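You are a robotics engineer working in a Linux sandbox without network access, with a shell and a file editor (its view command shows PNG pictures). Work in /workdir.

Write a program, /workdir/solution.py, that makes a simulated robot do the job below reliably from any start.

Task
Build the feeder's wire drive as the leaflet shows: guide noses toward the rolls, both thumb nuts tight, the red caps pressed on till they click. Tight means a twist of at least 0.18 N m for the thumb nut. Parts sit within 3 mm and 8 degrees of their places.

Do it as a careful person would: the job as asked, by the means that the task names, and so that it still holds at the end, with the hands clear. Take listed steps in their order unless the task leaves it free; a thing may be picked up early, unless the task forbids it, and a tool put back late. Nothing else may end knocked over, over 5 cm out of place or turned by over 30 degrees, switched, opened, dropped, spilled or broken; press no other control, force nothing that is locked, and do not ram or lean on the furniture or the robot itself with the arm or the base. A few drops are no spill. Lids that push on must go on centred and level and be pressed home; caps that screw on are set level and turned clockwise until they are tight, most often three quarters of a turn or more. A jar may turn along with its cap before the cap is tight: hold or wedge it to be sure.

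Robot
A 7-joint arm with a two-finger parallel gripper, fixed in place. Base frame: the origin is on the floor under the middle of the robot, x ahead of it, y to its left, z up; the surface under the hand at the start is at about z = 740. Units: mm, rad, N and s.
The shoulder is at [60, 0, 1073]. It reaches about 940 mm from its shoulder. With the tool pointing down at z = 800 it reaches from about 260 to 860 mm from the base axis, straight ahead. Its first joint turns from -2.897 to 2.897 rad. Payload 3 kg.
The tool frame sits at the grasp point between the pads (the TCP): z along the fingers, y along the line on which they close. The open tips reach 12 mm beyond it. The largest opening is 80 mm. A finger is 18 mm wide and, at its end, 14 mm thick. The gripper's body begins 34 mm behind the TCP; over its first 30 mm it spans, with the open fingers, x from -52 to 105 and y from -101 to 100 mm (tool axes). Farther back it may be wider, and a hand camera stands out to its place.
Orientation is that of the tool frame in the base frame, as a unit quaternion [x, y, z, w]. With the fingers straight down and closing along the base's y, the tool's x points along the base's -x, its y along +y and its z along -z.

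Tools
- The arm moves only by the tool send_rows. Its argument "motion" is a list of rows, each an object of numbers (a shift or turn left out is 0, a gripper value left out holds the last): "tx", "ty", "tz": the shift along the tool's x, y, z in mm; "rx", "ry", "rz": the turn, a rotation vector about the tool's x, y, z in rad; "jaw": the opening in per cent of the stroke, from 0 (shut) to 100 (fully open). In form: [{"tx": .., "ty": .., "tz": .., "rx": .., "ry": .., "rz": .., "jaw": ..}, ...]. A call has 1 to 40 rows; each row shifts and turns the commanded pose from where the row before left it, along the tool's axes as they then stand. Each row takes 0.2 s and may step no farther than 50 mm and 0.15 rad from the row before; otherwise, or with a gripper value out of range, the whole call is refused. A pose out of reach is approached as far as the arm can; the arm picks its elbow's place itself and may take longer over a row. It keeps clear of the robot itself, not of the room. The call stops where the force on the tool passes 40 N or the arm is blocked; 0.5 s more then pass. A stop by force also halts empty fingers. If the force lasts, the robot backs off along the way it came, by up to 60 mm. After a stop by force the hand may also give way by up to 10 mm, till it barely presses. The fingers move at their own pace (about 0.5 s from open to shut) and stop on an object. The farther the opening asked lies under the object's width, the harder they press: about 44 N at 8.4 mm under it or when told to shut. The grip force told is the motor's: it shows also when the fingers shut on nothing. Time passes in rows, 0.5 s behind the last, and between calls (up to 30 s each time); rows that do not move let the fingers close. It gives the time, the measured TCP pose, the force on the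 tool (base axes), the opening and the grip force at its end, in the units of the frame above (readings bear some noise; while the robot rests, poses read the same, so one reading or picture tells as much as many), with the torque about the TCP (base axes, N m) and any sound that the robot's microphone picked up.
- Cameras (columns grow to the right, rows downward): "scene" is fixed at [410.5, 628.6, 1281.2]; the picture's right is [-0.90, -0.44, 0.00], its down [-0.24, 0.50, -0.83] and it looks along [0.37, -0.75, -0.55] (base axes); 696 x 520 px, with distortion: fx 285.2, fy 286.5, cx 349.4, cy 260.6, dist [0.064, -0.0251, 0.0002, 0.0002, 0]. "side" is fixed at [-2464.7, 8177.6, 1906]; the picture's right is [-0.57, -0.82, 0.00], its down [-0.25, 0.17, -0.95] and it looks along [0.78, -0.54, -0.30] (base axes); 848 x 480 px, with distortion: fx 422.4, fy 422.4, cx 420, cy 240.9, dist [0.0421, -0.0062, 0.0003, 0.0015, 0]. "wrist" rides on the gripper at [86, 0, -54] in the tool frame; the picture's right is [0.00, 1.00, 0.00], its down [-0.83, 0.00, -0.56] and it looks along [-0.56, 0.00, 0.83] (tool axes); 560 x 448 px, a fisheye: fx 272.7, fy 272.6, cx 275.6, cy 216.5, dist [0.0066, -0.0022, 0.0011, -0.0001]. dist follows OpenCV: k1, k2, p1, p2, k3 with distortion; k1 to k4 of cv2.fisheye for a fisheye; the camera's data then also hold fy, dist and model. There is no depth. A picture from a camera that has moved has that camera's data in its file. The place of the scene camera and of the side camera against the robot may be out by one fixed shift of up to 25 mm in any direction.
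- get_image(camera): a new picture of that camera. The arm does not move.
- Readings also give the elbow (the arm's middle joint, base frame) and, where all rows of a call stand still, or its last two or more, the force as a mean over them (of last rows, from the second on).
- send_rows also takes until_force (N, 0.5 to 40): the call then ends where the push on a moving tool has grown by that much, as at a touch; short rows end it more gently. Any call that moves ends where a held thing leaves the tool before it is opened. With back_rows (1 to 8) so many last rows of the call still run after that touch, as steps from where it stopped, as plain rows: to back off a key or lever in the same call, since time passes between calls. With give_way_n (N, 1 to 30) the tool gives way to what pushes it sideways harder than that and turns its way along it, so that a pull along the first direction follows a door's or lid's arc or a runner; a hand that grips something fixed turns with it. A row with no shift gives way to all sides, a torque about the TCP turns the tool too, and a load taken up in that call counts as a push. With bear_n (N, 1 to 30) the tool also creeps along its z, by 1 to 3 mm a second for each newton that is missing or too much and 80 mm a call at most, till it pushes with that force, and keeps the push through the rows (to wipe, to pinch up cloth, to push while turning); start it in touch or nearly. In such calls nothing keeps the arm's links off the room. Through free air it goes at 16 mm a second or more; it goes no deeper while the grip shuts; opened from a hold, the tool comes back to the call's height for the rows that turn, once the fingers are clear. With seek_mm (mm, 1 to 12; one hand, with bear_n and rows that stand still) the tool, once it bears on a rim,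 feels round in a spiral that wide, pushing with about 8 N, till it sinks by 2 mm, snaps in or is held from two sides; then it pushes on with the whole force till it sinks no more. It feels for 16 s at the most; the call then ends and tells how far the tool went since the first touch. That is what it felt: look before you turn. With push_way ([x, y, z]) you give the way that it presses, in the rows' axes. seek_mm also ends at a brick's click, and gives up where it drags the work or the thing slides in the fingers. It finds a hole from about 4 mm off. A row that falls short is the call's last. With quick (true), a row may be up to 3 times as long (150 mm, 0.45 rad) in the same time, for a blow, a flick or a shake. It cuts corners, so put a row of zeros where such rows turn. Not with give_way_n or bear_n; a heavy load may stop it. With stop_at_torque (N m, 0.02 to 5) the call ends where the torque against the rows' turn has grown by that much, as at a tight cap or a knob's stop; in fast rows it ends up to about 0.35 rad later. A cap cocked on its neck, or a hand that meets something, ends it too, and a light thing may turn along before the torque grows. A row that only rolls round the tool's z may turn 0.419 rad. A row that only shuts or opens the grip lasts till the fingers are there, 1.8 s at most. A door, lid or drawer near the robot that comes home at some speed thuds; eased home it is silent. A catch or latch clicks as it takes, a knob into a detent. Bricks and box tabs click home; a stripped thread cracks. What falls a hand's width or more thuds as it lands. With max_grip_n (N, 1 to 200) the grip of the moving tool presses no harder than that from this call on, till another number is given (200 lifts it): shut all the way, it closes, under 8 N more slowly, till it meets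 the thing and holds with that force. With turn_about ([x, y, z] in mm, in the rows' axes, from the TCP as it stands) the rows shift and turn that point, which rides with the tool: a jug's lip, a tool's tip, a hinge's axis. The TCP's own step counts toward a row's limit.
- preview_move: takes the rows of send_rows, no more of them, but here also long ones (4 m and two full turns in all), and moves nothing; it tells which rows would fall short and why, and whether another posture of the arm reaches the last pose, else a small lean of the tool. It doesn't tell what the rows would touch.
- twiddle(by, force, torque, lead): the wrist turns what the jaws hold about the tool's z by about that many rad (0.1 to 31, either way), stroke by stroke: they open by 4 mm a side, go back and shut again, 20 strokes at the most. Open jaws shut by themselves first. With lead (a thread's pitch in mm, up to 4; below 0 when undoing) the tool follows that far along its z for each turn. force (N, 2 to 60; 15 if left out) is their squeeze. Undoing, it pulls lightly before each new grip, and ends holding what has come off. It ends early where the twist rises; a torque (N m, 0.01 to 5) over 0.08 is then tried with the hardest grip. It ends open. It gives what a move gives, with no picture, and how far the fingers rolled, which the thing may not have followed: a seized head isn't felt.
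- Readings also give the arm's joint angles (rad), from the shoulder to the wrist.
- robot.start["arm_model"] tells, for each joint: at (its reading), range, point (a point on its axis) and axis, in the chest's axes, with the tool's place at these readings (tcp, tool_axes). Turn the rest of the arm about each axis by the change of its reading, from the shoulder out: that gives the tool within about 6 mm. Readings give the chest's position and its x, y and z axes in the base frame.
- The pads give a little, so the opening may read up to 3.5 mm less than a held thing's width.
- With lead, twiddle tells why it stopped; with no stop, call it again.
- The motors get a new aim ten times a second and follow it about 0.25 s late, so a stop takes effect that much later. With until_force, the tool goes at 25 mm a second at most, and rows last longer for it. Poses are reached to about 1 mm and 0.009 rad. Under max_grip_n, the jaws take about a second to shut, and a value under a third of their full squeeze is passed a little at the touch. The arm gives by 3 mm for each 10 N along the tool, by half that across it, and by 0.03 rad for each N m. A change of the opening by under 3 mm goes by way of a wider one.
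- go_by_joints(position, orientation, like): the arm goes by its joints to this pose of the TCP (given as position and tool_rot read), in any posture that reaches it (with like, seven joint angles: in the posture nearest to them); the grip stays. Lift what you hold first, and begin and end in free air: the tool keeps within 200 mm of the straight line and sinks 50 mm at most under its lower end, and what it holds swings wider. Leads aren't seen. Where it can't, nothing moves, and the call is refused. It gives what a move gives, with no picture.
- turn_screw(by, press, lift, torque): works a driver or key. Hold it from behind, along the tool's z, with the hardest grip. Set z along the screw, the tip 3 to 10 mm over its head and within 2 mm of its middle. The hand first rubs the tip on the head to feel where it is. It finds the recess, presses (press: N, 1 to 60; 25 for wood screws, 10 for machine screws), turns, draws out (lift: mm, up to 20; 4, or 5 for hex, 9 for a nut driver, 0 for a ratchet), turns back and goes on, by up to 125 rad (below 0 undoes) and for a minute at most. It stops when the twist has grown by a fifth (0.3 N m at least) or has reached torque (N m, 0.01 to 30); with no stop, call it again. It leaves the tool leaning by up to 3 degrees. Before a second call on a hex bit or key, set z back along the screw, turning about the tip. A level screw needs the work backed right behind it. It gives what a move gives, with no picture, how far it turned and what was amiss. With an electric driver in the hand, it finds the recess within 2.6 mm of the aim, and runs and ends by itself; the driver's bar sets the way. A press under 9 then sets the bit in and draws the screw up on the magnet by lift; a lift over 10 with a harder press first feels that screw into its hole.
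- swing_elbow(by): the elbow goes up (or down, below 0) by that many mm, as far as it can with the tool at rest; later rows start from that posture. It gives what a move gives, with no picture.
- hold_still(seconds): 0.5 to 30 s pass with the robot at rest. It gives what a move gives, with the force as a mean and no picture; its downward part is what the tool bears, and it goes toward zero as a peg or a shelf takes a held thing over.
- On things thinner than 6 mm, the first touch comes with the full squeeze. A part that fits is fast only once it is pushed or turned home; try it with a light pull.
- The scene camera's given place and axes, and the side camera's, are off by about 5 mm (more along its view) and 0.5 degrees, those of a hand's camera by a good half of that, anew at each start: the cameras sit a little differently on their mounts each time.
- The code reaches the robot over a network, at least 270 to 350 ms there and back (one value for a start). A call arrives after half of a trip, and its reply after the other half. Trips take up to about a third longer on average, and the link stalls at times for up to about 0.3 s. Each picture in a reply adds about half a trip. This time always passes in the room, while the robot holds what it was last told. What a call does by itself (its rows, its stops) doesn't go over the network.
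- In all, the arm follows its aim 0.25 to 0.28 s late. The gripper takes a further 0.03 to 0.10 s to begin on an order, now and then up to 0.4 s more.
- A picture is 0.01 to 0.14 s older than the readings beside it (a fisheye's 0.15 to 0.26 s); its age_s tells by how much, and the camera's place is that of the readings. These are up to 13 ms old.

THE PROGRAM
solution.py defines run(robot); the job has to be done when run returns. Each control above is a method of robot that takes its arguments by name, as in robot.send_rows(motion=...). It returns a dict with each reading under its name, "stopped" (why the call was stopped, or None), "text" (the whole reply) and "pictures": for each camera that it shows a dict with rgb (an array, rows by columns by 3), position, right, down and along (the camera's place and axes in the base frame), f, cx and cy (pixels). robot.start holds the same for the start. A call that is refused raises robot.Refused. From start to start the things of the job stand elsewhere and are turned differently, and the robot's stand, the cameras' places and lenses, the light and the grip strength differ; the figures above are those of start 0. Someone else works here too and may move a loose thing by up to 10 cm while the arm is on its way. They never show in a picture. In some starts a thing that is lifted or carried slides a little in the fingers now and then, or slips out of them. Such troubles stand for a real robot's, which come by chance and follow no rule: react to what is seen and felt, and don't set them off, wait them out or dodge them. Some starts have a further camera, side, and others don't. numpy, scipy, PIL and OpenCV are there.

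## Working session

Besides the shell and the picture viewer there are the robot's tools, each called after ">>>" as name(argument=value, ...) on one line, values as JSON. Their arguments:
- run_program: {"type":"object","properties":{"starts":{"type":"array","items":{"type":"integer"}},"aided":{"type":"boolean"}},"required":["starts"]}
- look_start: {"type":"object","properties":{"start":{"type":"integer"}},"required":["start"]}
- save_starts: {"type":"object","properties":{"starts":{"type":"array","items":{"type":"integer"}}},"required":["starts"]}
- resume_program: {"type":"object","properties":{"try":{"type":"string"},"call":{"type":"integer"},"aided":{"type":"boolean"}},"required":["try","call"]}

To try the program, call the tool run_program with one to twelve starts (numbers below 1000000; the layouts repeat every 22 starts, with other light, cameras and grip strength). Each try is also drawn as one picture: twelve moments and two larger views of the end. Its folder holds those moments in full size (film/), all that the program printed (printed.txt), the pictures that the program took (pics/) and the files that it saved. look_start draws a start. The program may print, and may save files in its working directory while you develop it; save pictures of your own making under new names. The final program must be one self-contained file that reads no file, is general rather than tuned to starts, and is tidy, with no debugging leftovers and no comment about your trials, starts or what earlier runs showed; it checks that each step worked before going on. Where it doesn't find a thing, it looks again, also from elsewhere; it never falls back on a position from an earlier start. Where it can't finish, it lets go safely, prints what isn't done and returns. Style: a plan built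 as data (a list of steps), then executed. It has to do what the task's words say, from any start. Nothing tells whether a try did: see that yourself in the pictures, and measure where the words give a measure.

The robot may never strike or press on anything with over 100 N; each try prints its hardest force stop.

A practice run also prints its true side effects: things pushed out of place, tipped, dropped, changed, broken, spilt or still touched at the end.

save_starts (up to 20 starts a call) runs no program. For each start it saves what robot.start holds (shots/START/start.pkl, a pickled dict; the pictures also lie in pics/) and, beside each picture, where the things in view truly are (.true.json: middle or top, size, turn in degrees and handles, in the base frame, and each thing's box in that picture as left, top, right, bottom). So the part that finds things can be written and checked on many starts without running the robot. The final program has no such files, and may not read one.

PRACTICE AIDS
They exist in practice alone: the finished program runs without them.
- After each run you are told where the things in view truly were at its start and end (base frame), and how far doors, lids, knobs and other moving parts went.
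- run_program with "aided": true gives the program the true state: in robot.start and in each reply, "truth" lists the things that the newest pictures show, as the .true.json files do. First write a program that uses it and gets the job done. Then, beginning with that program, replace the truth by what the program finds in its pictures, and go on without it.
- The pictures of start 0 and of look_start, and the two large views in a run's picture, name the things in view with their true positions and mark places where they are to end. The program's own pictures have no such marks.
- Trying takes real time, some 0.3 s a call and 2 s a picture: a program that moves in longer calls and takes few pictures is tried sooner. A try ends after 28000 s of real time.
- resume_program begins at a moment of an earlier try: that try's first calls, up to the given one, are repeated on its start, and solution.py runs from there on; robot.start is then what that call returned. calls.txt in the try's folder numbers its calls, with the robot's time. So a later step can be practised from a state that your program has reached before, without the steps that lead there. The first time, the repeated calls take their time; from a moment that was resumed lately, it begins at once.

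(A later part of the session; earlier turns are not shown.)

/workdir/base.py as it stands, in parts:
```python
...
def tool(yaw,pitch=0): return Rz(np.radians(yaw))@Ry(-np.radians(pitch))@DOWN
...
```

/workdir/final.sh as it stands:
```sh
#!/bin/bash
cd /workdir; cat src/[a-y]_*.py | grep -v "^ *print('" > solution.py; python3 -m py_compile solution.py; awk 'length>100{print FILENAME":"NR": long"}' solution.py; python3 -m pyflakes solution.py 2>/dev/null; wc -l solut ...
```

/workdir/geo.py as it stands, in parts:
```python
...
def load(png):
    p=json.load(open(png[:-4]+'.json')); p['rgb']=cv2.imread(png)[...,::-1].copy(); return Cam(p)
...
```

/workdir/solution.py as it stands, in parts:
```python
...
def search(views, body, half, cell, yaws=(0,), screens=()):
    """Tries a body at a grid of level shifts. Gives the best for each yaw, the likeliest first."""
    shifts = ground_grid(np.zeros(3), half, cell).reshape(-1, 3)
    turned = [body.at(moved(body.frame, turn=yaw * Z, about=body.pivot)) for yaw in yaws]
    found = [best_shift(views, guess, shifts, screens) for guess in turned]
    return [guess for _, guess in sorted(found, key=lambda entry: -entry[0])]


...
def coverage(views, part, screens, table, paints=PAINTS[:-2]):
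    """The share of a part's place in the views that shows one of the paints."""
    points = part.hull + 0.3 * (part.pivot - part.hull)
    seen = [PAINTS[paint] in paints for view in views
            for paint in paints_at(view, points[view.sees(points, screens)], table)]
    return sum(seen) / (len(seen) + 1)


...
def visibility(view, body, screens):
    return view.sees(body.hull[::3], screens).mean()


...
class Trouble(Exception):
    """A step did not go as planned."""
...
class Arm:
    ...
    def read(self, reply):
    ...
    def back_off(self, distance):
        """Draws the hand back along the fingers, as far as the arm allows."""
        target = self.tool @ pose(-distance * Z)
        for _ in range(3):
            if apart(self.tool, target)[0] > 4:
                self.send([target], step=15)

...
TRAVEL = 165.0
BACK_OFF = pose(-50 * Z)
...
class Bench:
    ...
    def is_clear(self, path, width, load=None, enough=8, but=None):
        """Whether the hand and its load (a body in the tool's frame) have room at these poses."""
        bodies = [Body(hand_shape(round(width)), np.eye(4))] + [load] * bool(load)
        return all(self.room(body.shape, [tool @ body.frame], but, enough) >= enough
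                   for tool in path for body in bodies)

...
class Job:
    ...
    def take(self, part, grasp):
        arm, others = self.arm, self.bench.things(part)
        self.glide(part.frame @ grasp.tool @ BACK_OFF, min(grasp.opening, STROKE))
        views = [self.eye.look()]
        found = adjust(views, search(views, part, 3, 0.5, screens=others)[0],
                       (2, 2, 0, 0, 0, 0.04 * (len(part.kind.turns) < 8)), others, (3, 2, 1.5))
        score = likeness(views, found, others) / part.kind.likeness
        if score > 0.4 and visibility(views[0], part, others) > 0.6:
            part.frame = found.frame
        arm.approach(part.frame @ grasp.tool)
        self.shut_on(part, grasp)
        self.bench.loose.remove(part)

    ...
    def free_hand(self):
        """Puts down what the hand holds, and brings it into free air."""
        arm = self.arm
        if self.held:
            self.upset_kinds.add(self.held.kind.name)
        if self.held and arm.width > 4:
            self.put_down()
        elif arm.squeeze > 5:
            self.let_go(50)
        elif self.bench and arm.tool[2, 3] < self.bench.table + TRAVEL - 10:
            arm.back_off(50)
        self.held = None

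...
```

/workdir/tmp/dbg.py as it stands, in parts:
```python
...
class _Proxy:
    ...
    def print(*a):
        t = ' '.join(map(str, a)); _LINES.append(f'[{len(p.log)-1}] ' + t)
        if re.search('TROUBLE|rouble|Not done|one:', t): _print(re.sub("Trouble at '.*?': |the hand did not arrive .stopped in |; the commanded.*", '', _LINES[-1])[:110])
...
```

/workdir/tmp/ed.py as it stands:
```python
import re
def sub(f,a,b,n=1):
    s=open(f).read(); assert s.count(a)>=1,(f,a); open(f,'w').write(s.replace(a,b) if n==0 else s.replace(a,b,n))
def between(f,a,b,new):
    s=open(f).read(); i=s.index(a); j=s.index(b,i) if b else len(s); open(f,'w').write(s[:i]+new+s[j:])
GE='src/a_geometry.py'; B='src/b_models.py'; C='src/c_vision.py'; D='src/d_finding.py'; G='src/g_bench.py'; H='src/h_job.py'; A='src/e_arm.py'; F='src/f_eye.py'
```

View /workdir/runs/032_start125/film.png

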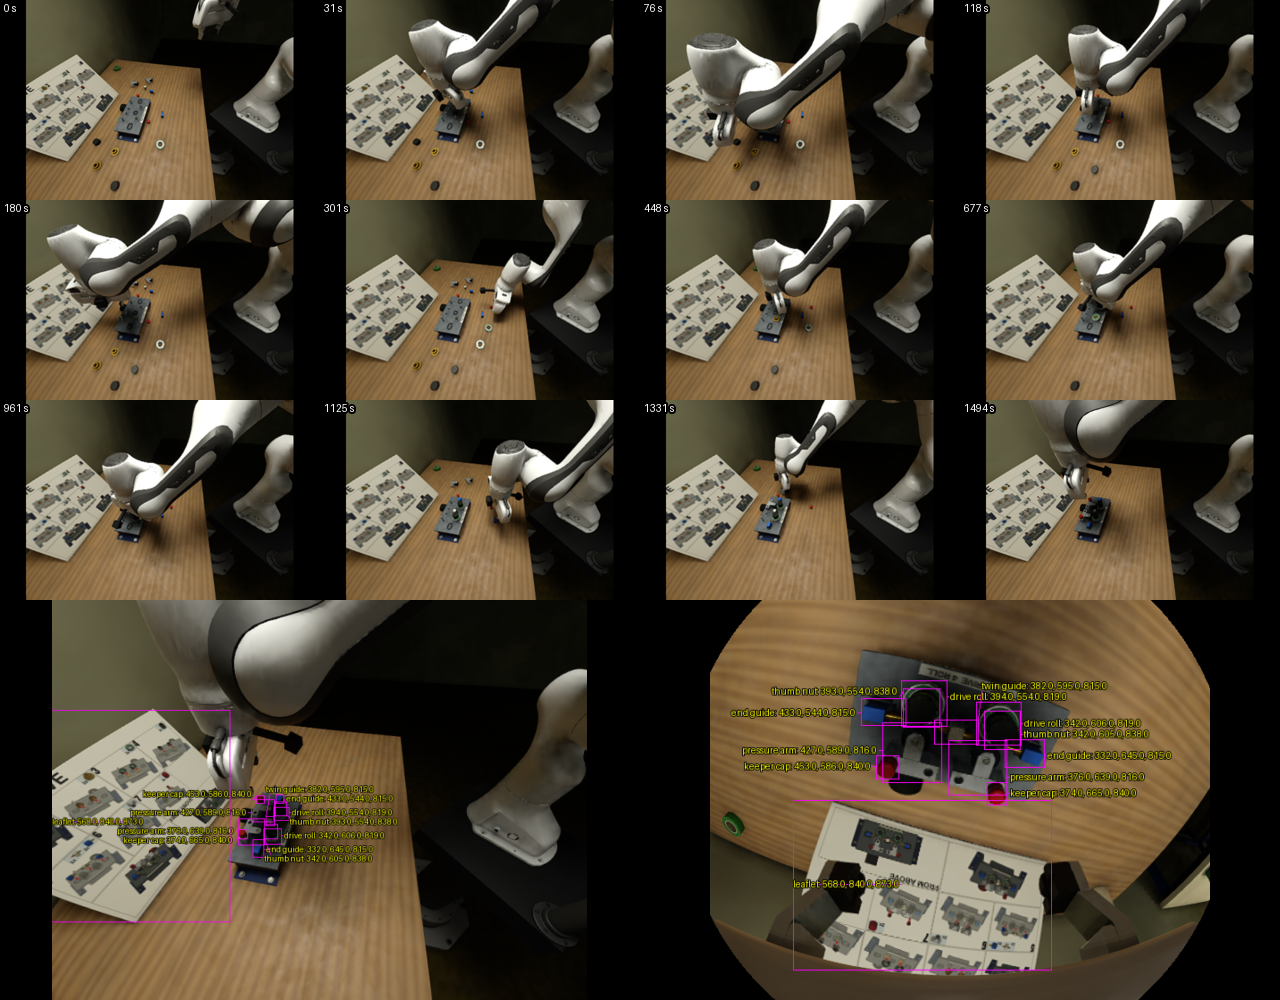

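```bash
cd /workdir && python3 - <<'E'
exec(open('tmp/ed.py').read())
sub(H,'''        if score > 0.4 and visibility(views[0], part, others) > 0.6:
            part.frame = found.frame
''','''        if visibility(views[0], part, others) > 0.6:
            if score > 0.4:
                part.frame = found.frame
            elif score + 0.3 * coverage(views, part, others, self.tint) < 0.2:
                raise Trouble(f"the {part.kind.name} is not where it was")
''')
sub(H,'''        elif self.bench and arm.tool[2, 3] < self.bench.table + TRAVEL - 10:
            arm.back_off(50)
''','''        elif (bench and arm.tool[2, 3] < bench.table + TRAVEL - 10
              and bench.is_clear([arm.tool @ BACK_OFF], arm.width, enough=0.5)):
            arm.back_off(50)
''')
sub(H,'''brings it into free air."""
        arm = self.arm
''','''brings it into free air."""
        arm, bench = self.arm, self.bench
''')
s=open(C).read(); open(C,'w').write('\n'+s)
E
./final.sh; cp solution.py tmp/final_a.py; python3 - <<'E'
import ast,re
src=open('/workdir/solution.py').read()
t=ast.parse(src)
names=set()
for n in ast.walk(t):
    if isinstance(n,(ast.FunctionDef,ast.ClassDef)): names.add(n.name)
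    if isinstance(n,ast.Name) and isinstance(n.ctx,ast.Store): names.add(n.id)
    if isinstance(n,ast.Attribute) and isinstance(n.ctx,ast.Store): names.add(n.attr)
    if isinstance(n,ast.arg): names.add(n.arg)
print([n for n in names if len(re.findall(r'\b'+n+r'\b',src))<2])
print([l for l in src.split('\n') if re.search(r'print|open\(|truth|pickle|sleep',l)])
E
```

```text
1776 solution.py
dd616fc2d3488e9ede810ebe52a9b2ec  solution.py
['run']
['    def is_open(self, part, but):', '                        self.is_open(part.at(moved(part.frame, end)), part) for end in line[-2:]):', '            print(f"Trouble at \'{step.text}\': {trouble}")', '            print("Not done:", "; ".join(left.text for left in PLAN[index:]))', '    print("Done: all parts are seated, both thumb nuts are tight and both caps have clicked.")']
```

>>> run_program(starts=[220,221,222,223,224,225,226,227,228,229,230])

```text
start 220: the program ran to its end; ended at 1066 s after 341 calls; force stops 0; side effects: none; picture: runs/033_start220/film.png
truly, at the start (base frame, mm): roll hub middle [653.0, 278.0, 750.0], turned 0.0 degrees; drive roll middle [597.0, 0.0, 747.0], turned -134.0 degrees; end guide middle [593.0, -157.0, 753.0], turned 167.0 degrees; pressure arm middle [537.0, -305.0, 754.0], turned 76.0 degrees; roll hub middle [724.0, 151.0, 750.0], turned -52.0 degrees; drive roll middle [546.0, 372.0, 747.0], turned 148.0 degrees; end guide middle [838.0, -70.0, 753.0], turned 24.0 degrees; pressure arm middle [575.0, -417.0, 754.0], turned 48.0 degrees; twin guide middle [408.0, -115.0, 753.0], turned 46.0 degrees; thumb nut middle [794.0, 217.0, 752.0], turned -159.0 degrees; keeper cap middle [821.0, -3.0, 749.0], turned 179.0 degrees; thumb nut middle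 [581.0, 127.0, 752.0], turned -138.0 degrees; keeper cap middle [517.0, -44.0, 749.0], turned 139.0 degrees
truly, at the end (base frame, mm): roll hub middle [670.0, -36.0, 816.0], turned -1.0 degrees; drive roll middle [670.0, 35.0, 819.0], turned -135.0 degrees; end guide middle [690.0, 71.0, 815.0], turned -90.0 degrees; pressure arm middle [718.0, 37.0, 816.0], turned -90.0 degrees; drive roll middle [670.0, -36.0, 819.0], turned 118.0 degrees; end guide middle [690.0, -71.0, 815.0], turned 91.0 degrees; pressure arm middle [717.0, -36.0, 816.0], turned -91.0 degrees; twin guide middle [691.0, 0.0, 815.0], turned 90.0 degrees; thumb nut middle [669.0, 36.0, 838.0], turned 166.0 degrees; keeper cap middle [735.0, -56.0, 841.0], turned -1.0 degrees; thumb nut middle [669.0, -36.0, 838.0], turned -156.0 degrees; keeper cap middle [735.0, 56.0, 841.0], turned 154.0 degrees; leaflet middle [999.0, 0.0, 873.0], turned -91.0 degrees
Done: all parts are seated, both thumb nuts are tight and both caps have clicked.

start 221: the program ran to its end; ended at 1111 s after 369 calls; force stops 0; side effects: none; picture: runs/033_start221/film.png
truly, at the start (base frame, mm): roll hub middle [491.0, 702.0, 750.0], turned 70.0 degrees; drive roll middle [417.0, 721.0, 747.0], turned -67.0 degrees; end guide middle [786.0, 379.0, 753.0], turned -99.0 degrees; pressure arm middle [696.0, 490.0, 754.0], turned 121.0 degrees; roll hub middle [333.0, 508.0, 750.0], turned 115.0 degrees; drive roll middle [455.0, 403.0, 747.0], turned 142.0 degrees; end guide middle [725.0, 416.0, 753.0], turned -47.0 degrees; pressure arm middle [563.0, 166.0, 754.0], turned -5.0 degrees; twin guide middle [704.0, 304.0, 753.0], turned -159.0 degrees; thumb nut middle [577.0, 566.0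, 752.0], turned 61.0 degrees; keeper cap middle [597.0, 297.0, 749.0], turned 58.0 degrees; thumb nut middle [226.0, 663.0, 752.0], turned 62.0 degrees; keeper cap middle [506.0, 281.0, 749.0], turned 151.0 degrees
truly, at the end (base frame, mm): roll hub middle [484.0, 463.0, 816.0], turned 45.0 degrees; drive roll middle [484.0, 463.0, 819.0], turned -77.0 degrees; end guide middle [473.0, 504.0, 815.0], turned -45.0 degrees; pressure arm middle [569.0, 446.0, 816.0], turned -45.0 degrees; drive roll middle [535.0, 413.0, 819.0], turned 142.0 degrees; end guide middle [574.0, 402.0, 815.0], turned 135.0 degrees; pressure arm middle [518.0, 498.0, 816.0], turned -45.0 degrees; twin guide middle [523.0, 453.0, 815.0], turned -45.0 degrees; thumb nut middle [534.0, 413.0, 838.0], turned -112.0 degrees; keeper cap middle [515.0, 524.0, 840.0], turned 43.0 degrees; thumb nut middle [483.0, 464.0, 838.0], turned 10.0 degrees; keeper cap middle [595.0, 445.0, 840.0], turned 165.0 degrees; leaflet middle [734.0, 674.0, 873.0], turned -46.0 degrees
Done: all parts are seated, both thumb nuts are tight and both caps have clicked.

start 222: the program ran to its end; ended at 1404 s after 523 calls; force stops 0; side effects: none; picture: runs/033_start222/film.png
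truly, at the start (base frame, mm): roll hub middle [436.0, 370.0, 750.0], turned 137.0 degrees; drive roll middle [395.0, 316.0, 747.0], turned 168.0 degrees; end guide middle [806.0, 349.0, 753.0], turned 85.0 degrees; pressure arm middle [688.0, 409.0, 754.0], turned -177.0 degrees; roll hub middle [432.0, 689.0, 750.0], turned -152.0 degrees; drive roll middle [618.0, 500.0, 747.0], turned -31.0 degrees; end guide middle [511.0, 307.0, 753.0], turned -163.0 degrees; pressure arm middle [621.0, 273.0, 754.0], turned 77.0 degrees; twin guide middle [546.0, 656.0, 753.0], turned 121.0 degrees; thumb nut middle [145.0, 535.0, 752.0], turned 31.0 degrees; keeper cap middle [724.0, 475.0, 749.0], turned -150.0 degrees; thumb nut middle [249.0, 811.0, 752.0], turned 21.0 degrees; keeper cap middle [733.0, 188.0, 749.0], turned 111.0 degrees
truly, at the end (base frame, mm): roll hub middle [448.0, 499.0, 816.0], turned 135.0 degrees; drive roll middle [499.0, 449.0, 819.0], turned 166.0 degrees; end guide middle [438.0, 539.0, 815.0], turned -45.0 degrees; pressure arm middle [483.0, 533.0, 816.0], turned -45.0 degrees; drive roll middle [448.0, 499.0, 819.0], turned -16.0 degrees; end guide middle [539.0, 437.0, 815.0], turned 135.0 degrees; pressure arm middle [533.0, 483.0, 816.0], turned -45.0 degrees; twin guide middle [488.0, 487.0, 815.0], turned 134.0 degrees; thumb nut middle [499.0, 448.0, 838.0], turned -18.0 degrees; keeper cap middle [480.0, 559.0, 840.0], turned -106.0 degrees; thumb nut middle [448.0, 499.0, 838.0], turned -19.0 degrees; keeper cap middle [559.0, 480.0, 841.0], turned 141.0 degrees; leaflet middle [660.0, 751.0, 873.0], turned -50.0 degrees
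Trouble at 'put the right hub on its shaft': the roll hub has slipped
Trouble at 'put the left hub on its shaft': the roll hub is not where it was
Done: all parts are seated, both thumb nuts are tight and both caps have clicked.

start 223: the program ran to its end; ended at 2022 s after 704 calls; force stops 1, the hardest at 40 N; side effects: none; picture: runs/033_start223/film.png
truly, at the start (base frame, mm): drive roll middle [622.0, 386.0, 747.0], turned -119.0 degrees; end guide middle [783.0, -125.0, 753.0], turned 90.0 degrees; pressure arm middle [543.0, 12.0, 754.0], turned -34.0 degrees; roll hub middle [578.0, 109.0, 750.0], turned -165.0 degrees; drive roll middle [822.0, 271.0, 747.0], turned 120.0 degrees; end guide middle [836.0, 5.0, 753.0], turned -106.0 degrees; pressure arm middle [544.0, -102.0, 754.0], turned -87.0 degrees; twin guide middle [837.0, -289.0, 753.0], turned -169.0 degrees; thumb nut middle [727.0, 298.0, 752.0], turned -115.0 degrees; keeper cap middle [719.0, 215.0, 749.0], turned 61.0 degrees; thumb nut middle [593.0, 263.0, 752.0], turned 133.0 degrees; keeper cap middle [853.0, -92.0, 749.0], turned -98.0 degrees
truly, at the end (base frame, mm): drive roll middle [671.0, 15.0, 819.0], turned -150.0 degrees; end guide middle [691.0, -21.0, 815.0], turned 90.0 degrees; pressure arm middle [717.0, 87.0, 816.0], turned -90.0 degrees; roll hub middle [670.0, 15.0, 816.0], turned -180.0 degrees; drive roll middle [670.0, 87.0, 819.0], turned 105.0 degrees; end guide middle [691.0, 122.0, 815.0], turned -90.0 degrees; pressure arm middle [718.0, 15.0, 816.0], turned -91.0 degrees; twin guide middle [691.0, 51.0, 815.0], turned -89.0 degrees; thumb nut middle [669.0, 14.0, 838.0], turned -154.0 degrees; keeper cap middle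 [735.0, -6.0, 841.0], turned 46.0 degrees; thumb nut middle [669.0, 86.0, 838.0], turned 91.0 degrees; keeper cap middle [735.0, 106.0, 841.0], turned -68.0 degrees; leaflet middle [1015.0, 111.0, 873.0], turned -89.0 degrees
Trouble at 'put the left hub on its shaft': the hand did not arrive (stopped in row 8: the held thing left the tool; the commanded pose is now the measured one)
Trouble at 'set the twin guide between the rolls': the hand did not arrive (stopped in row 10: the held thing left the tool; the commanded pose is now the measured one)
Trouble at 'set the left end guide, nose inward': the hand did not arrive (stopped in row 15: the held thing left the tool; the commanded pose is now the measured one)
Trouble at 'set the left end guide, nose inward': the end guide is not where it was
Done: all parts are seated, both thumb nuts are tight and both caps have clicked.

start 224: the program ran to its end; ended at 1239 s after 439 calls; force stops 0; side effects: none; picture: runs/033_start224/film.png
truly, at the start (base frame, mm): roll hub middle [568.0, 336.0, 750.0], turned -32.0 degrees; drive roll middle [728.0, -67.0, 747.0], turned -161.0 degrees; pressure arm middle [636.0, -114.0, 754.0], turned 51.0 degrees; roll hub middle [526.0, -29.0, 750.0], turned 82.0 degrees; drive roll middle [472.0, 181.0, 747.0], turned -27.0 degrees; end guide middle [793.0, -72.0, 753.0], turned 1.0 degrees; pressure arm middle [537.0, -176.0, 754.0], turned -48.0 degrees; twin guide middle [464.0, -232.0, 753.0], turned -63.0 degrees; thumb nut middle [691.0, 315.0, 752.0], turned -96.0 degrees; keeper cap middle [792.0, 149.0, 749.0], turned 58.0 degrees; thumb nut middle [780.0, 312.0, 752.0], turned -58.0 degrees; keeper cap middle [473.0, 30.0, 749.0],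 turned -175.0 degrees
truly, at the end (base frame, mm): roll hub middle [620.0, 65.0, 816.0], turned -90.0 degrees; drive roll middle [620.0, 65.0, 819.0], turned -116.0 degrees; end guide middle [640.0, 171.0, 815.0], turned -90.0 degrees; pressure arm middle [667.0, 136.0, 816.0], turned -90.0 degrees; roll hub middle [620.0, 136.0, 816.0], turned -179.0 degrees; drive roll middle [620.0, 136.0, 819.0], turned -28.0 degrees; end guide middle [640.0, 29.0, 815.0], turned 90.0 degrees; pressure arm middle [667.0, 64.0, 816.0], turned -90.0 degrees; twin guide middle [641.0, 101.0, 815.0], turned 90.0 degrees; thumb nut middle [619.0, 136.0, 838.0], turned -133.0 degrees; keeper cap middle [685.0, 156.0, 840.0], turned 39.0 degrees; thumb nut middle [619.0, 64.0, 838.0], turned -73.0 degrees; keeper cap middle [685.0, 44.0, 840.0], turned -174.0 degrees; leaflet middle [957.0, 88.0, 873.0], turned -86.0 degrees
Trouble at 'bring hemmed-in parts into the open': the end guide is not where it was
Trouble at 'put the left pressure arm on its pins': the hand did not arrive (stopped in row 8: the held thing left the tool; the commanded pose is now the measured one)
Done: all parts are seated, both thumb nuts are tight and both caps have clicked.

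start 225: the program ran to its end; ended at 1135 s after 410 calls; force stops 0; side effects: none; picture: runs/033_start225/film.png
truly, at the start (base frame, mm): roll hub middle [792.0, 30.0, 750.0], turned 94.0 degrees; drive roll middle [461.0, 64.0, 747.0], turned 156.0 degrees; end guide middle [857.0, -238.0, 753.0], turned -20.0 degrees; pressure arm middle [557.0, -26.0, 754.0], turned -167.0 degrees; roll hub middle [594.0, 232.0, 750.0], turned 99.0 degrees; drive roll middle [542.0, 53.0, 747.0], turned 128.0 degrees; end guide middle [606.0, -297.0, 753.0], turned -91.0 degrees; pressure arm middle [704.0, -276.0, 754.0], turned 76.0 degrees; twin guide middle [556.0, -183.0, 753.0], turned -99.0 degrees; thumb nut middle [746.0, 242.0, 752.0], turned -138.0 degrees; keeper cap middle [493.0, -200.0, 749.0], turned -93.0 degrees; thumb nut middle [766.0, 143.0, 752.0], turned -9.0 degrees; keeper cap middle [811.0, -320.0, 749.0], turned -134.0 degrees
truly, at the end (base frame, mm): drive roll middle [620.0, -36.0, 819.0], turned 156.0 degrees; end guide middle [641.0, 71.0, 815.0], turned -90.0 degrees; pressure arm middle [668.0, 36.0, 816.0], turned -90.0 degrees; drive roll middle [620.0, 36.0, 819.0], turned 110.0 degrees; end guide middle [640.0, -71.0, 815.0], turned 90.0 degrees; pressure arm middle [667.0, -36.0, 816.0], turned -89.0 degrees; twin guide middle [640.0, -1.0, 815.0], turned -90.0 degrees; thumb nut middle [619.0, 36.0, 838.0], turned -175.0 degrees; keeper cap middle [685.0, -56.0, 840.0], turned -64.0 degrees; thumb nut middle [619.0, -36.0, 838.0], turned -15.0 degrees; keeper cap middle [685.0, 56.0, 840.0], turned -103.0 degrees; leaflet middle [958.0, 79.0, 873.0], turned -87.0 degrees
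Trouble at 'put the left roll on its hub': the drive roll is not where it was
Done: all parts are seated, both thumb nuts are tight and both caps have clicked.

start 226: the program ran to its end; ended at 1528 s after 475 calls; force stops 0; side effects: none; picture: runs/033_start226/film.png
truly, at the start (base frame, mm): roll hub middle [566.0, 310.0, 750.0], turned -125.0 degrees; drive roll middle [556.0, 143.0, 747.0], turned 62.0 degrees; end guide middle [857.0, -11.0, 753.0], turned 43.0 degrees; pressure arm middle [530.0, -55.0, 754.0], turned 120.0 degrees; roll hub middle [457.0, 324.0, 750.0], turned 162.0 degrees; drive roll middle [783.0, 160.0, 747.0], turned 60.0 degrees; end guide middle [649.0, -97.0, 753.0], turned 174.0 degrees; pressure arm middle [835.0, -226.0, 754.0], turned -3.0 degrees; twin guide middle [716.0, -111.0, 753.0], turned 8.0 degrees; thumb nut middle [755.0, 350.0, 752.0], turned 133.0 degrees; keeper cap middle [795.0, -148.0, 749.0], turned 46.0 degrees; thumb nut middle [605.0, 249.0, 752.0], turned 70.0 degrees; keeper cap middle [601.0, 29.0, 749.0], turned -25.0 degrees
truly, at the end (base frame, mm): drive roll middle [669.0, 64.0, 819.0], turned 76.0 degrees; end guide middle [690.0, 28.0, 815.0], turned 90.0 degrees; pressure arm middle [718.0, 65.0, 816.0], turned -90.0 degrees; drive roll middle [670.0, 135.0, 819.0], turned 45.0 degrees; end guide middle [690.0, 172.0, 815.0], turned -90.0 degrees; pressure arm middle [718.0, 135.0, 816.0], turned -90.0 degrees; twin guide middle [690.0, 100.0, 815.0], turned 91.0 degrees; thumb nut middle [669.0, 136.0, 838.0], turned 85.0 degrees; keeper cap middle [735.0, 156.0, 841.0], turned 75.0 degrees; thumb nut middle [669.0, 64.0, 838.0], turned 91.0 degrees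; keeper cap middle [735.0, 44.0, 840.0], turned -26.0 degrees; leaflet middle [1009.0, 82.0, 873.0], turned -95.0 degrees
Trouble at 'put the left pressure arm on its pins': the hand did not arrive (stopped in row 26: the held thing left the tool; the commanded pose is now the measured one)
Done: all parts are seated, both thumb nuts are tight and both caps have clicked.

start 227: the program ran to its end; ended at 1124 s after 393 calls; force stops 0; side effects: none; picture: runs/033_start227/film.png
truly, at the start (base frame, mm): roll hub middle [517.0, 212.0, 750.0], turned -1.0 degrees; drive roll middle [712.0, 256.0, 747.0], turned 129.0 degrees; end guide middle [575.0, -264.0, 753.0], turned 91.0 degrees; pressure arm middle [573.0, -188.0, 754.0], turned -141.0 degrees; roll hub middle [756.0, 97.0, 750.0], turned 64.0 degrees; drive roll middle [741.0, 25.0, 747.0], turned -97.0 degrees; end guide middle [766.0, -87.0, 753.0], turned -65.0 degrees; pressure arm middle [707.0, -269.0, 754.0], turned -93.0 degrees; twin guide middle [837.0, -143.0, 753.0], turned -90.0 degrees; thumb nut middle [424.0, 183.0, 752.0], turned -132.0 degrees; keeper cap middle [741.0, -206.0, 749.0], turned -149.0 degrees; thumb nut middle [623.0, 332.0, 752.0], turned 23.0 degrees; keeper cap middle [523.0, -273.0, 749.0], turned -4.0 degrees
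truly, at the end (base frame, mm): roll hub middle [619.0, 36.0, 816.0], turned 0.0 degrees; drive roll middle [620.0, -36.0, 819.0], turned 114.0 degrees; end guide middle [641.0, 72.0, 815.0], turned -90.0 degrees; pressure arm middle [668.0, 37.0, 816.0], turned -91.0 degrees; roll hub middle [620.0, -36.0, 816.0], turned 90.0 degrees; drive roll middle [620.0, 36.0, 819.0], turned -70.0 degrees; end guide middle [640.0, -71.0, 815.0], turned 91.0 degrees; pressure arm middle [667.0, -36.0, 816.0], turned -91.0 degrees; twin guide middle [641.0, 0.0, 815.0], turned 90.0 degrees; thumb nut middle [620.0, 36.0, 838.0], turned -174.0 degrees; keeper cap middle [685.0, -56.0, 840.0], turned -134.0 degrees; thumb nut middle [619.0, -36.0, 838.0], turned -28.0 degrees; keeper cap middle [685.0, 56.0, 840.0], turned 27.0 degrees; leaflet middle [972.0, -23.0, 873.0], turned -92.0 degrees
Trouble at 'screw the left thumb nut tight': the thumb nut is not where it was
Done: all parts are seated, both thumb nuts are tight and both caps have clicked.

start 228: the program ran to its end; ended at 1175 s after 432 calls; force stops 0; side effects: none; picture: runs/033_start228/film.png
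truly, at the start (base frame, mm): roll hub middle [352.0, 491.0, 750.0], turned 96.0 degrees; drive roll middle [140.0, 782.0, 747.0], turned 10.0 degrees; end guide middle [734.0, 468.0, 753.0], turned -61.0 degrees; pressure arm middle [388.0, 314.0, 754.0], turned -100.0 degrees; roll hub middle [306.0, 807.0, 750.0], turned -49.0 degrees; drive roll middle [206.0, 587.0, 747.0], turned 156.0 degrees; end guide middle [587.0, 483.0, 753.0], turned 31.0 degrees; pressure arm middle [514.0, 457.0, 754.0], turned -129.0 degrees; twin guide middle [555.0, 342.0, 753.0], turned 29.0 degrees; thumb nut middle [95.0, 568.0, 752.0], turned -87.0 degrees; keeper cap middle [525.0, 622.0, 749.0], turned -38.0 degrees; thumb nut middle [191.0, 716.0, 752.0], turned 115.0 degrees; keeper cap middle [610.0, 422.0, 749.0], turned 112.0 degrees
truly, at the end (base frame, mm): roll hub middle [393.0, 554.0, 816.0], turned 135.0 degrees; drive roll middle [393.0, 555.0, 819.0], turned -5.0 degrees; end guide middle [332.0, 645.0, 815.0], turned -45.0 degrees; pressure arm middle [376.0, 639.0, 816.0], turned -46.0 degrees; roll hub middle [342.0, 606.0, 816.0], turned -45.0 degrees; drive roll middle [342.0, 606.0, 819.0], turned 170.0 degrees; end guide middle [432.0, 544.0, 815.0], turned 135.0 degrees; pressure arm middle [427.0, 589.0, 816.0], turned -45.0 degrees; twin guide middle [382.0, 594.0, 815.0], turned 135.0 degrees; thumb nut middle [342.0, 605.0, 838.0], turned -138.0 degrees; keeper cap middle [374.0, 665.0, 840.0], turned -4.0 degrees; thumb nut middle [393.0, 554.0, 838.0], turned 73.0 degrees; keeper cap middle [453.0, 586.0, 840.0], turned 142.0 degrees; leaflet middle [625.0, 747.0, 873.0], turned -44.0 degrees
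Trouble at 'put the right hub on its shaft': the hand did not arrive (stopped in row 7: the held thing left the tool; the commanded pose is now the measured one)
Done: all parts are seated, both thumb nuts are tight and both caps have clicked.

start 229: the program ran to its end; ended at 1151 s after 384 calls; force stops 0; side effects: none; picture: runs/033_start229/film.png
truly, at the start (base frame, mm): roll hub middle [105.0, 471.0, 750.0], turned -175.0 degrees; drive roll middle [352.0, 826.0, 747.0], turned -87.0 degrees; end guide middle [355.0, 425.0, 753.0], turned 123.0 degrees; pressure arm middle [731.0, 455.0, 754.0], turned -26.0 degrees; roll hub middle [169.0, 718.0, 750.0], turned -119.0 degrees; drive roll middle [268.0, 756.0, 747.0], turned 30.0 degrees; end guide middle [405.0, 440.0, 753.0], turned 134.0 degrees; pressure arm middle [582.0, 513.0, 754.0], turned 54.0 degrees; twin guide middle [529.0, 469.0, 753.0], turned 177.0 degrees; thumb nut middle [389.0, 725.0, 752.0], turned -132.0 degrees; keeper cap middle [558.0, 397.0, 749.0], turned -57.0 degrees; thumb nut middle [456.0, 753.0, 752.0], turned 18.0 degrees; keeper cap middle [405.0, 361.0, 749.0], turned -166.0 degrees
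truly, at the end (base frame, mm): drive roll middle [342.0, 606.0, 819.0], turned -108.0 degrees; end guide middle [332.0, 645.0, 815.0], turned -45.0 degrees; pressure arm middle [376.0, 639.0, 816.0], turned -45.0 degrees; drive roll middle [394.0, 555.0, 819.0], turned 120.0 degrees; end guide middle [433.0, 544.0, 815.0], turned 135.0 degrees; pressure arm middle [427.0, 588.0, 816.0], turned -45.0 degrees; twin guide middle [382.0, 595.0, 815.0], turned 135.0 degrees; thumb nut middle [393.0, 554.0, 838.0], turned -168.0 degrees; keeper cap middle [374.0, 665.0, 840.0], turned -28.0 degrees; thumb nut middle [342.0, 605.0, 838.0], turned -22.0 degrees; keeper cap middle [453.0, 586.0, 840.0], turned -151.0 degrees; leaflet middle [617.0, 793.0, 873.0], turned -43.0 degrees
Done: all parts are seated, both thumb nuts are tight and both caps have clicked.

start 230: the program ran to its end; ended at 1336 s after 476 calls; force stops 0; side effects: none; picture: runs/033_start230/film.png
truly, at the start (base frame, mm): roll hub middle [722.0, 461.0, 750.0], turned -64.0 degrees; drive roll middle [777.0, 218.0, 747.0], turned 24.0 degrees; end guide middle [370.0, 45.0, 753.0], turned 140.0 degrees; pressure arm middle [823.0, -232.0, 754.0], turned 15.0 degrees; roll hub middle [436.0, 298.0, 750.0], turned 48.0 degrees; drive roll middle [797.0, 299.0, 747.0], turned 118.0 degrees; end guide middle [831.0, -151.0, 753.0], turned 101.0 degrees; pressure arm middle [626.0, -117.0, 754.0], turned -7.0 degrees; twin guide middle [499.0, 132.0, 753.0], turned -33.0 degrees; thumb nut middle [799.0, 85.0, 752.0], turned 17.0 degrees; keeper cap middle [752.0, -10.0, 749.0], turned -11.0 degrees; thumb nut middle [685.0, 318.0, 752.0], turned 9.0 degrees;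 keeper cap middle [547.0, -128.0, 749.0], turned -78.0 degrees
truly, at the end (base frame, mm): roll hub middle [619.0, 136.0, 816.0], turned 0.0 degrees; drive roll middle [620.0, 64.0, 819.0], turned -6.0 degrees; end guide middle [640.0, 171.0, 815.0], turned -90.0 degrees; pressure arm middle [668.0, 136.0, 816.0], turned -90.0 degrees; roll hub middle [620.0, 64.0, 816.0], turned 0.0 degrees; drive roll middle [619.0, 137.0, 819.0], turned 103.0 degrees; end guide middle [641.0, 28.0, 815.0], turned 90.0 degrees; pressure arm middle [667.0, 64.0, 816.0], turned -90.0 degrees; twin guide middle [641.0, 100.0, 815.0], turned 90.0 degrees; thumb nut middle [619.0, 64.0, 838.0], turned -11.0 degrees; keeper cap middle [685.0, 44.0, 840.0], turned 3.0 degrees; thumb nut middle [620.0, 136.0, 838.0], turned -35.0 degrees; keeper cap middle [685.0, 156.0, 841.0], turned -48.0 degrees; leaflet middle [961.0, 140.0, 873.0], turned -92.0 degrees
Trouble at 'put the left hub on its shaft': the hand did not arrive (stopped in row 9: the held thing left the tool; the commanded pose is now the measured one)
Trouble at 'put the left hub on its shaft': the hand did not arrive (stopped in row 8: the held thing left the tool; the commanded pose is now the measured one)
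Done: all parts are seated, both thumb nuts are tight and both caps have clicked.
```

View /workdir/runs/033_start223/film.png

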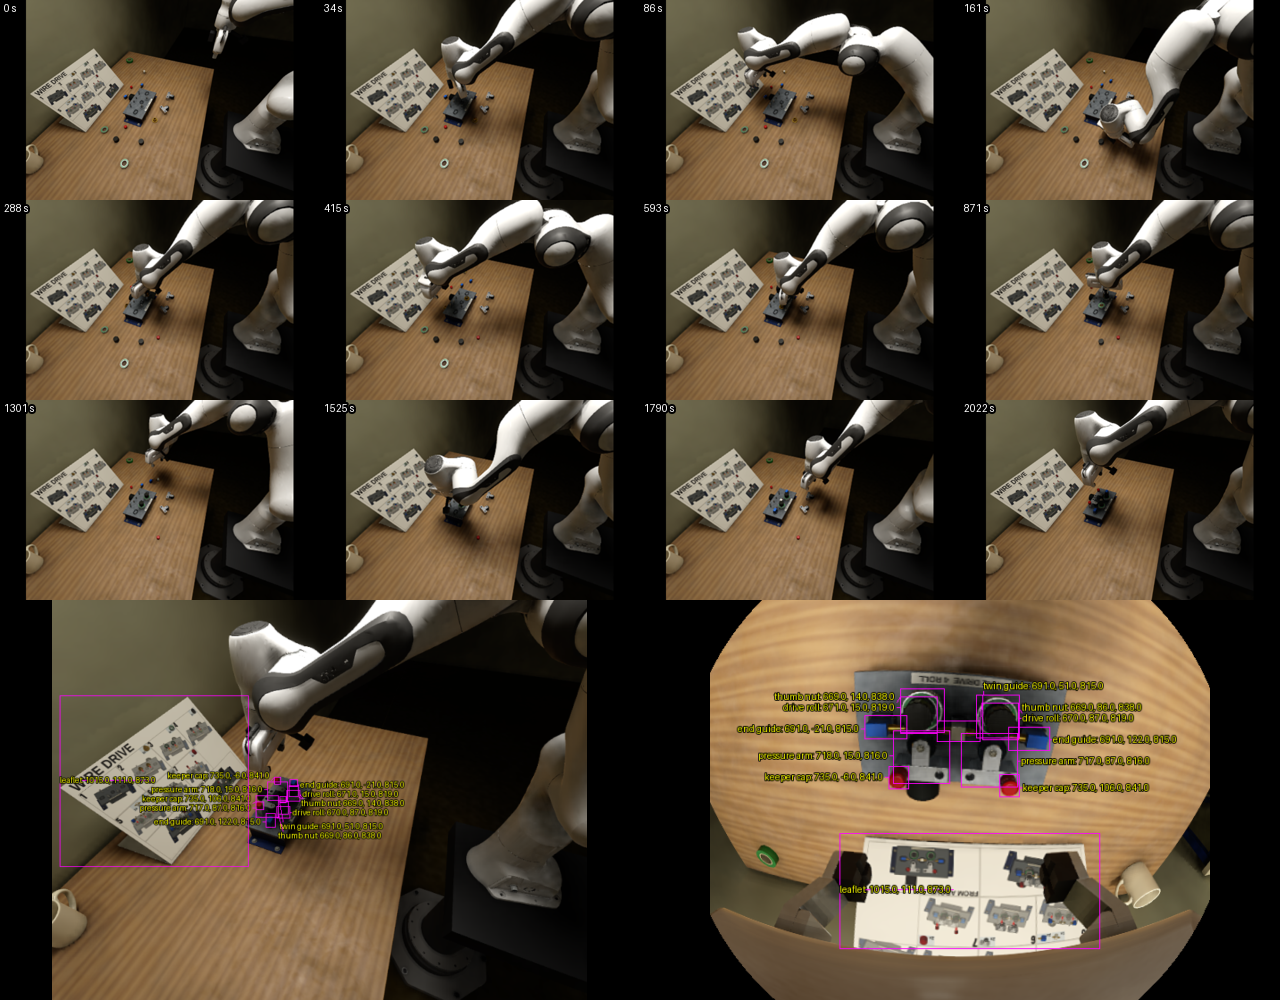

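```bash
cd /workdir && python3 - <<'E'
import pickle,glob,re,collections,numpy as np
snd=collections.Counter(); tq=[]; ex=None
for f in sorted(glob.glob('runs/03[12]_*/log.pkl')):
    log=pickle.load(open(f,'rb'))[0]
    for n,kw,r,h,st in log:
        for m in re.findall('heard: (.*)',r.get('text','')): snd[(re.sub(r'[\d.]+','#',m)[:50],[s for s in st.split('/') if s in('press','screw_on','glide','insert','let_go','put_down')][-1:][0] if any(s in st for s in ('press','screw_on','glide','insert','let_go','put_down')) else st)]+=1
        if n=='send_rows' and 'stop_at_torque' in kw and 'bear_n' not in kw and r['stopped']:
            tq.append(r['wrist_torque'][2]); ex=r['stopped']
print(snd); print(len(tq),np.round(np.percentile(np.abs(tq),[0,10,50,90,100]),2)); print(ex)
E
ls runs/033_start223; cat runs/033_start223/printed.txt
```

```text
Counter({('snap', 'press'): 31, ('snap', 'let_go'): 7, ('snap', 'insert'): 6})
44 [0.01 0.05 0.18 0.31 0.38]
stopped in row 3: the torque grew by the amount asked; the commanded pose is now the measured one
calls.txt
film
film.png
pics
printed.txt
solution.py
Trouble at 'put the left hub on its shaft': the hand did not arrive (stopped in row 8: the held thing left the tool; the commanded pose is now the measured one)
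Trouble at 'set the twin guide between the rolls': the hand did not arrive (stopped in row 10: the held thing left the tool; the commanded pose is now the measured one)
Trouble at 'set the left end guide, nose inward': the hand did not arrive (stopped in row 15: the held thing left the tool; the commanded pose is now the measured one)
Trouble at 'set the left end guide, nose inward': the end guide is not where it was
Done: all parts are seated, both thumb nuts are tight and both caps have clicked.
```

```bash
cd /workdir && python3 - <<'E'
import pickle,glob,re,collections,numpy as np
from scipy.spatial.transform import Rotation as R
msgs=collections.Counter(); out=[]
for f in sorted(glob.glob('runs/03[12]_*/log.pkl')):
    log=pickle.load(open(f,'rb'))[0]
    for i,(n,kw,r,h,st) in enumerate(log):
        if n=='send_rows' and 'stop_at_torque' in kw and 'bear_n' not in kw:
            tw=log[i-2][2]; p=log[i-1][2]
            msgs[re.sub(r'\d+(\.\d+)?','#',str(tw['stopped']))[:220]]+=1
            turn=(R.from_quat(p['tool_rot']).inv()*R.from_quat(r['tool_rot'])).as_rotvec()[2]
            out.append((round(r['wrist_torque'][2],2),round(p['wrist_torque'][2],2),round(turn,2),re.findall(r'row (\d+)',str(r['stopped'])),f[14:17],i))
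print(msgs)
for o in sorted(out)[:14]+sorted(out)[-5:]: print(o)
E
```

```text
Counter({'the twist at the wrist rose to the torque asked for': 44})
(-0.38, -0.05, np.float64(0.01), ['3'], '131', 284)
(-0.36, -0.06, np.float64(0.02), ['3'], '119', 217)
(-0.31, -0.03, np.float64(0.16), ['8'], '126', 245)
(-0.31, -0.01, np.float64(0.02), ['3'], '117', 195)
(-0.31, 0.03, np.float64(0.04), ['3'], '126', 204)
(-0.3, -0.16, np.float64(0.01), ['2'], '131', 243)
(-0.3, -0.11, np.float64(0.02), ['2'], '117', 169)
(-0.29, -0.03, np.float64(0.04), ['3'], '129', 199)
(-0.27, 0.08, np.float64(0.02), ['3'], '127', 244)
(-0.26, 0.01, np.float64(0.01), ['2'], '119', 257)
(-0.26, 0.08, np.float64(0.15), ['7'], '112', 173)
(-0.25, -0.15, np.float64(0.02), ['3'], '112', 213)
(-0.24, 0.09, np.float64(0.04), ['3'], '120', 198)
(-0.24, 0.1, np.float64(0.02), ['3'], '121', 191)
(-0.05, 0.16, np.float64(0.17), ['7'], '128', 315)
(-0.04, -0.06, np.float64(0.07), ['3'], '122', 265)
(-0.04, 0.17, np.float64(0.03), ['3'], '123', 168)
(-0.01, 0.05, np.float64(0.09), ['5'], '121', 217)
(0.04, 0.01, np.float64(0.36), ['14'], '124', 171)
```

```bash
cd /workdir && python3 - <<'E'
import pickle,re
for run,a in (('032_start124',171),('032_start121',217)):
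    log=pickle.load(open(f'runs/{run}/log.pkl','rb'))[0]
    for i in range(a-5,a+1):
        n,kw,r,h,st=log[i]
        extra=[l for l in r['text'].split('\n') if not re.match(r'(time|position|tool_rot|force|mean force|wrist_torque|gripper_width|finger_force|joint|elbow|chest|truth)',l)]
        print(i,n,r['time'],r['position'],r['force'],r['wrist_torque'],r['gripper_width'],r['finger_force'],r['joint angles'][6],' | '.join(extra)[:200])
E
cat > solution.py <<'E'
def run(robot):
    r = robot.start; j0 = r["joint angles"][6]; out = []
    for i in range(40):
        r = robot.send_rows(motion=[{"rz": 0.015}, {}, {}])
        out.append("%.3f:%.2f" % (r["joint angles"][6] - j0, r["wrist_torque"][2]))
        if abs(r["wrist_torque"][2]) > 0.6: break
    print(" ".join(out), r["gripper_width"], r["force"])
E
```

```text
166 send_rows 383.2 [412.6, -463.2, 852.2] [-1.3, 4.2, 4.9] [-0.01, 0.01, 0.03] 26.1 20.9 0.101 
167 twiddle 444.6 [412.6, -463.6, 849.0] [0.0, 0.3, 0.3] [-0.01, -0.01, -0.01] 41.1 0.0 1.932 fingers rolled: 17.802 | strokes: 7
168 twiddle 504.1 [412.6, -463.4, 846.0] [-0.7, -1.1, 0.5] [0.02, 0.02, -0.02] 41.1 0.0 1.932 fingers rolled: 15.708 | strokes: 6
169 twiddle 537.6 [412.3, -463.3, 845.4] [0.3, -0.7, 0.5] [-0.04, 0.01, 0.03] 41.1 0.0 -0.387 fingers rolled: 3.648 | strokes: 4 | stopped: the twist at the wrist rose to the torque asked for
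170 send_rows 539.4 [412.2, -463.3, 845.4] [1.0, -0.2, -0.1] [-0.06, 0.16, 0.01] 26.2 20.7 -0.389 
171 send_rows 545.6 [412.4, -463.3, 845.3] [1.0, 0.2, 0.1] [0.05, -0.04, 0.04] 26.1 21.4 -0.061 stopped in row 14: the torque grew by the amount asked; the commanded pose is now the measured one
212 send_rows 603.2 [618.8, 36.3, 852.2] [-9.2, 1.2, 6.5] [-0.03, -0.02, 0.04] 25.8 24.8 0.351 
213 twiddle 664.2 [619.6, 35.5, 849.6] [0.1, 0.7, -0.5] [-0.02, 0.02, -0.01] 41.3 0.0 2.073 fingers rolled: 17.628 | strokes: 7
214 twiddle 724.0 [619.5, 35.9, 848.3] [0.1, 0.4, 0.1] [-0.01, 0.03, -0.01] 41.3 0.0 2.068 fingers rolled: 15.708 | strokes: 6
215 twiddle 758.2 [619.4, 35.8, 848.4] [-0.1, 0.8, 0.4] [0.01, 0.01, 0.01] 41.3 0.2 -0.665 fingers rolled: 4.189 | strokes: 4 | stopped: the twist at the wrist rose to the torque asked for
216 send_rows 759.9 [619.3, 35.8, 848.4] [-0.2, 0.3, 0.0] [-0.13, -0.12, 0.05] 26.1 25.0 -0.665 
217 send_rows 762.3 [619.3, 35.8, 848.4] [-0.7, 1.3, -0.1] [-0.2, -0.14, -0.01] 26.1 25.0 -0.579 stopped in row 5: the torque grew by the amount asked; the commanded pose is now the measured one
```

>>> resume_program(try="032_start124", call=171)

```text
start 124: the program ran to its end; ended at 608 s after 40 calls; force stops 0; side effects: wd nut0 is still touched; picture: runs/034_start124/film.png
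truly, at the start (base frame, mm): roll hub middle [409.0, -271.0, 750.0], turned -84.0 degrees; drive roll middle [683.0, -354.0, 747.0], turned -159.0 degrees; end guide middle [548.0, -508.0, 753.0], turned -56.0 degrees; pressure arm middle [224.0, -546.0, 754.0], turned 172.0 degrees; roll hub middle [647.0, -446.0, 750.0], turned 34.0 degrees; drive roll middle [693.0, -217.0, 747.0], turned 176.0 degrees; end guide middle [249.0, -768.0, 753.0], turned -17.0 degrees; pressure arm middle [265.0, -354.0, 754.0], turned -136.0 degrees; twin guide middle [388.0, -599.0, 753.0], turned -70.0 degrees; thumb nut middle [560.0, -277.0, 752.0], turned -177.0 degrees; keeper cap middle [448.0, -620.0, 749.0], turned 20.0 degrees; thumb nut middle [756.0, -391.0, 752.0], turned -116.0 degrees; keeper cap middle [355.0, -441.0, 749.0], turned -44.0 degrees
truly, at the end (base frame, mm): roll hub middle [464.0, -413.0, 816.0], turned -135.0 degrees; drive roll middle [413.0, -464.0, 819.0], turned -174.0 degrees; end guide middle [304.0, -664.0, 753.0], turned -49.0 degrees; pressure arm middle [224.0, -546.0, 754.0], turned 172.0 degrees; roll hub middle [413.0, -464.0, 816.0], turned 45.0 degrees; drive roll middle [465.0, -413.0, 819.0], turned 161.0 degrees; end guide middle [249.0, -768.0, 753.0], turned -17.0 degrees; pressure arm middle [265.0, -354.0, 754.0], turned -136.0 degrees; twin guide middle [216.0, -673.0, 753.0], turned -84.0 degrees; thumb nut middle [413.0, -464.0, 838.0], turned 108.0 degrees; keeper cap middle [448.0, -620.0, 749.0], turned 20.0 degrees; thumb nut middle [756.0, -391.0, 752.0], turned -116.0 degrees; keeper cap middle [198.0, -439.0, 749.0], turned -44.0 degrees; leaflet middle [599.0, -727.0, 873.0], turned -140.0 degrees
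0.002:0.21 0.010:0.13 0.023:0.18 0.037:0.19 0.054:0.29 0.066:0.12 0.078:0.11 0.094:0.23 0.106:0.24 0.126:0.20 0.138:0.13 0.152:0.28 0.164:0.00 0.174:0.18 0.188:0.10 0.208:0.26 0.222:0.01 0.232:0.08 0.248:0.03 0.260:0.12 0.276:0.12 0.284:0.15 0.305:0.10 0.319:0.20 0.332:0.05 0.344:0.24 0.354:0.18 0.366:0.18 0.379:0.27 0.391:0.27 0.403:0.32 0.421:0.09 0.429:0.17 0.443:0.20 0.454:0.17 0.482:0.12 0.490:0.25 0.501:0.08 0.511:0.12 0.536:0.16 25.9 [-1.5, 0.3, 0.1]
```

```bash
cd /workdir && cat > solution.py <<'E'
def run(robot):
    out = []
    for i in range(8):
        r = robot.send_rows(motion=[{}, {}, {}])
        out.append("%.3f:%.2f" % (r["joint angles"][6], r["wrist_torque"][2]))
    print(" ".join(out), r["gripper_width"], r["finger_force"])
E
python3 - <<'E'
import pickle,glob
for f in sorted(glob.glob('/workdir/runs/03[12]_*/log.pkl')):
    log=pickle.load(open(f,'rb'))[0]
    print(f[-11:-8],[r['finger_force'] for n,kw,r,h,st in log if 'shut_on' in st][:3],[ (r['finger_force']) for n,kw,r,h,st in log if 'stop_at_torque' in kw], end=' ; ')
E
ls runs | head -40 | tr '\n' ' '; ls *.md notes* 2>/dev/null
```

```text
110 [36.2, 36.5, 36.5] [36.3, 36.7, 36.1, 36.3] ; 111 [28.9, 29.5, 29.5] [28.5, 29.2, 29.0, 29.4] ; 112 [24.6, 25.2, 24.8] [24.9, 24.7, 25.1, 25.8] ; 113 [27.4, 26.8, 26.9] [27.5, 26.9, 27.1, 27.2] ; 114 [23.9, 23.7, 24.0] [24.0, 23.5, 24.3, 23.5] ; 115 [30.3, 0.1, 41.2] [41.3, 40.9, 41.4, 40.5] ; 116 [25.3, 18.8, 0.1] [24.7, 25.0, 25.0, 25.0] ; 117 [30.7, 30.9, 30.8] [30.7, 30.8, 31.3, 30.7] ; 118 [29.5, 30.2, 29.8] [30.0, 29.7, 29.6, 30.0] ; 119 [37.7, 37.8, 38.0] [37.8, 37.4, 37.6, 37.9] ; 120 [33.0, 32.5, 33.5] [33.1, 33.5, 33.5, 33.1] ; 121 [25.4, 24.9, 24.6] [25.2, 25.1, 24.8, 25.0] ; 122 [22.1, 22.4, 21.9] [21.8, 22.1, 22.0, 21.9] ; 123 [33.6, 34.1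, 33.7] [34.5, 33.7, 33.9, 33.5] ; 124 [20.8, 21.0, 21.0] [20.9, 21.4, 20.8, 20.9] ; 125 [31.0, 30.8, 31.2] [30.9, 31.6, 31.5, 30.8] ; 126 [38.1, 38.1, 37.8] [38.2, 38.1, 38.2, 38.0] ; 127 [37.0, 36.6, 37.0] [37.3, 37.1, 37.2, 37.0] ; 128 [38.7, 39.1, 39.1] [38.9, 38.6, 38.8, 39.2] ; 129 [29.5, 29.2, 28.7] [29.1, 28.9, 29.0, 29.1] ; 130 [29.3, 28.9, 29.0] [29.0, 29.0, 29.0, 29.0] ; 131 [30.2, 0.1, 40.6] [40.0, 40.2, 39.4, 40.2] ; 002_start1 004_start0 005_start0 006_start0 007_start0 008_start0 009_start1 009_start10 009_start2 009_start22 009_start3 009_start4 009_start5 009_start6 009_start7 009_start8 009_start9 010_start4 011_start4 012_start4 013_start4 014_start4 015_start4 016_start4 017_start4 018_start4 019_start4 020_start11 020_start12 020_start13 020_start15 020_start16 020_start17 020_start18 020_start19 020_start20 020_start21 020_start3 020_start6 021_start5 
```

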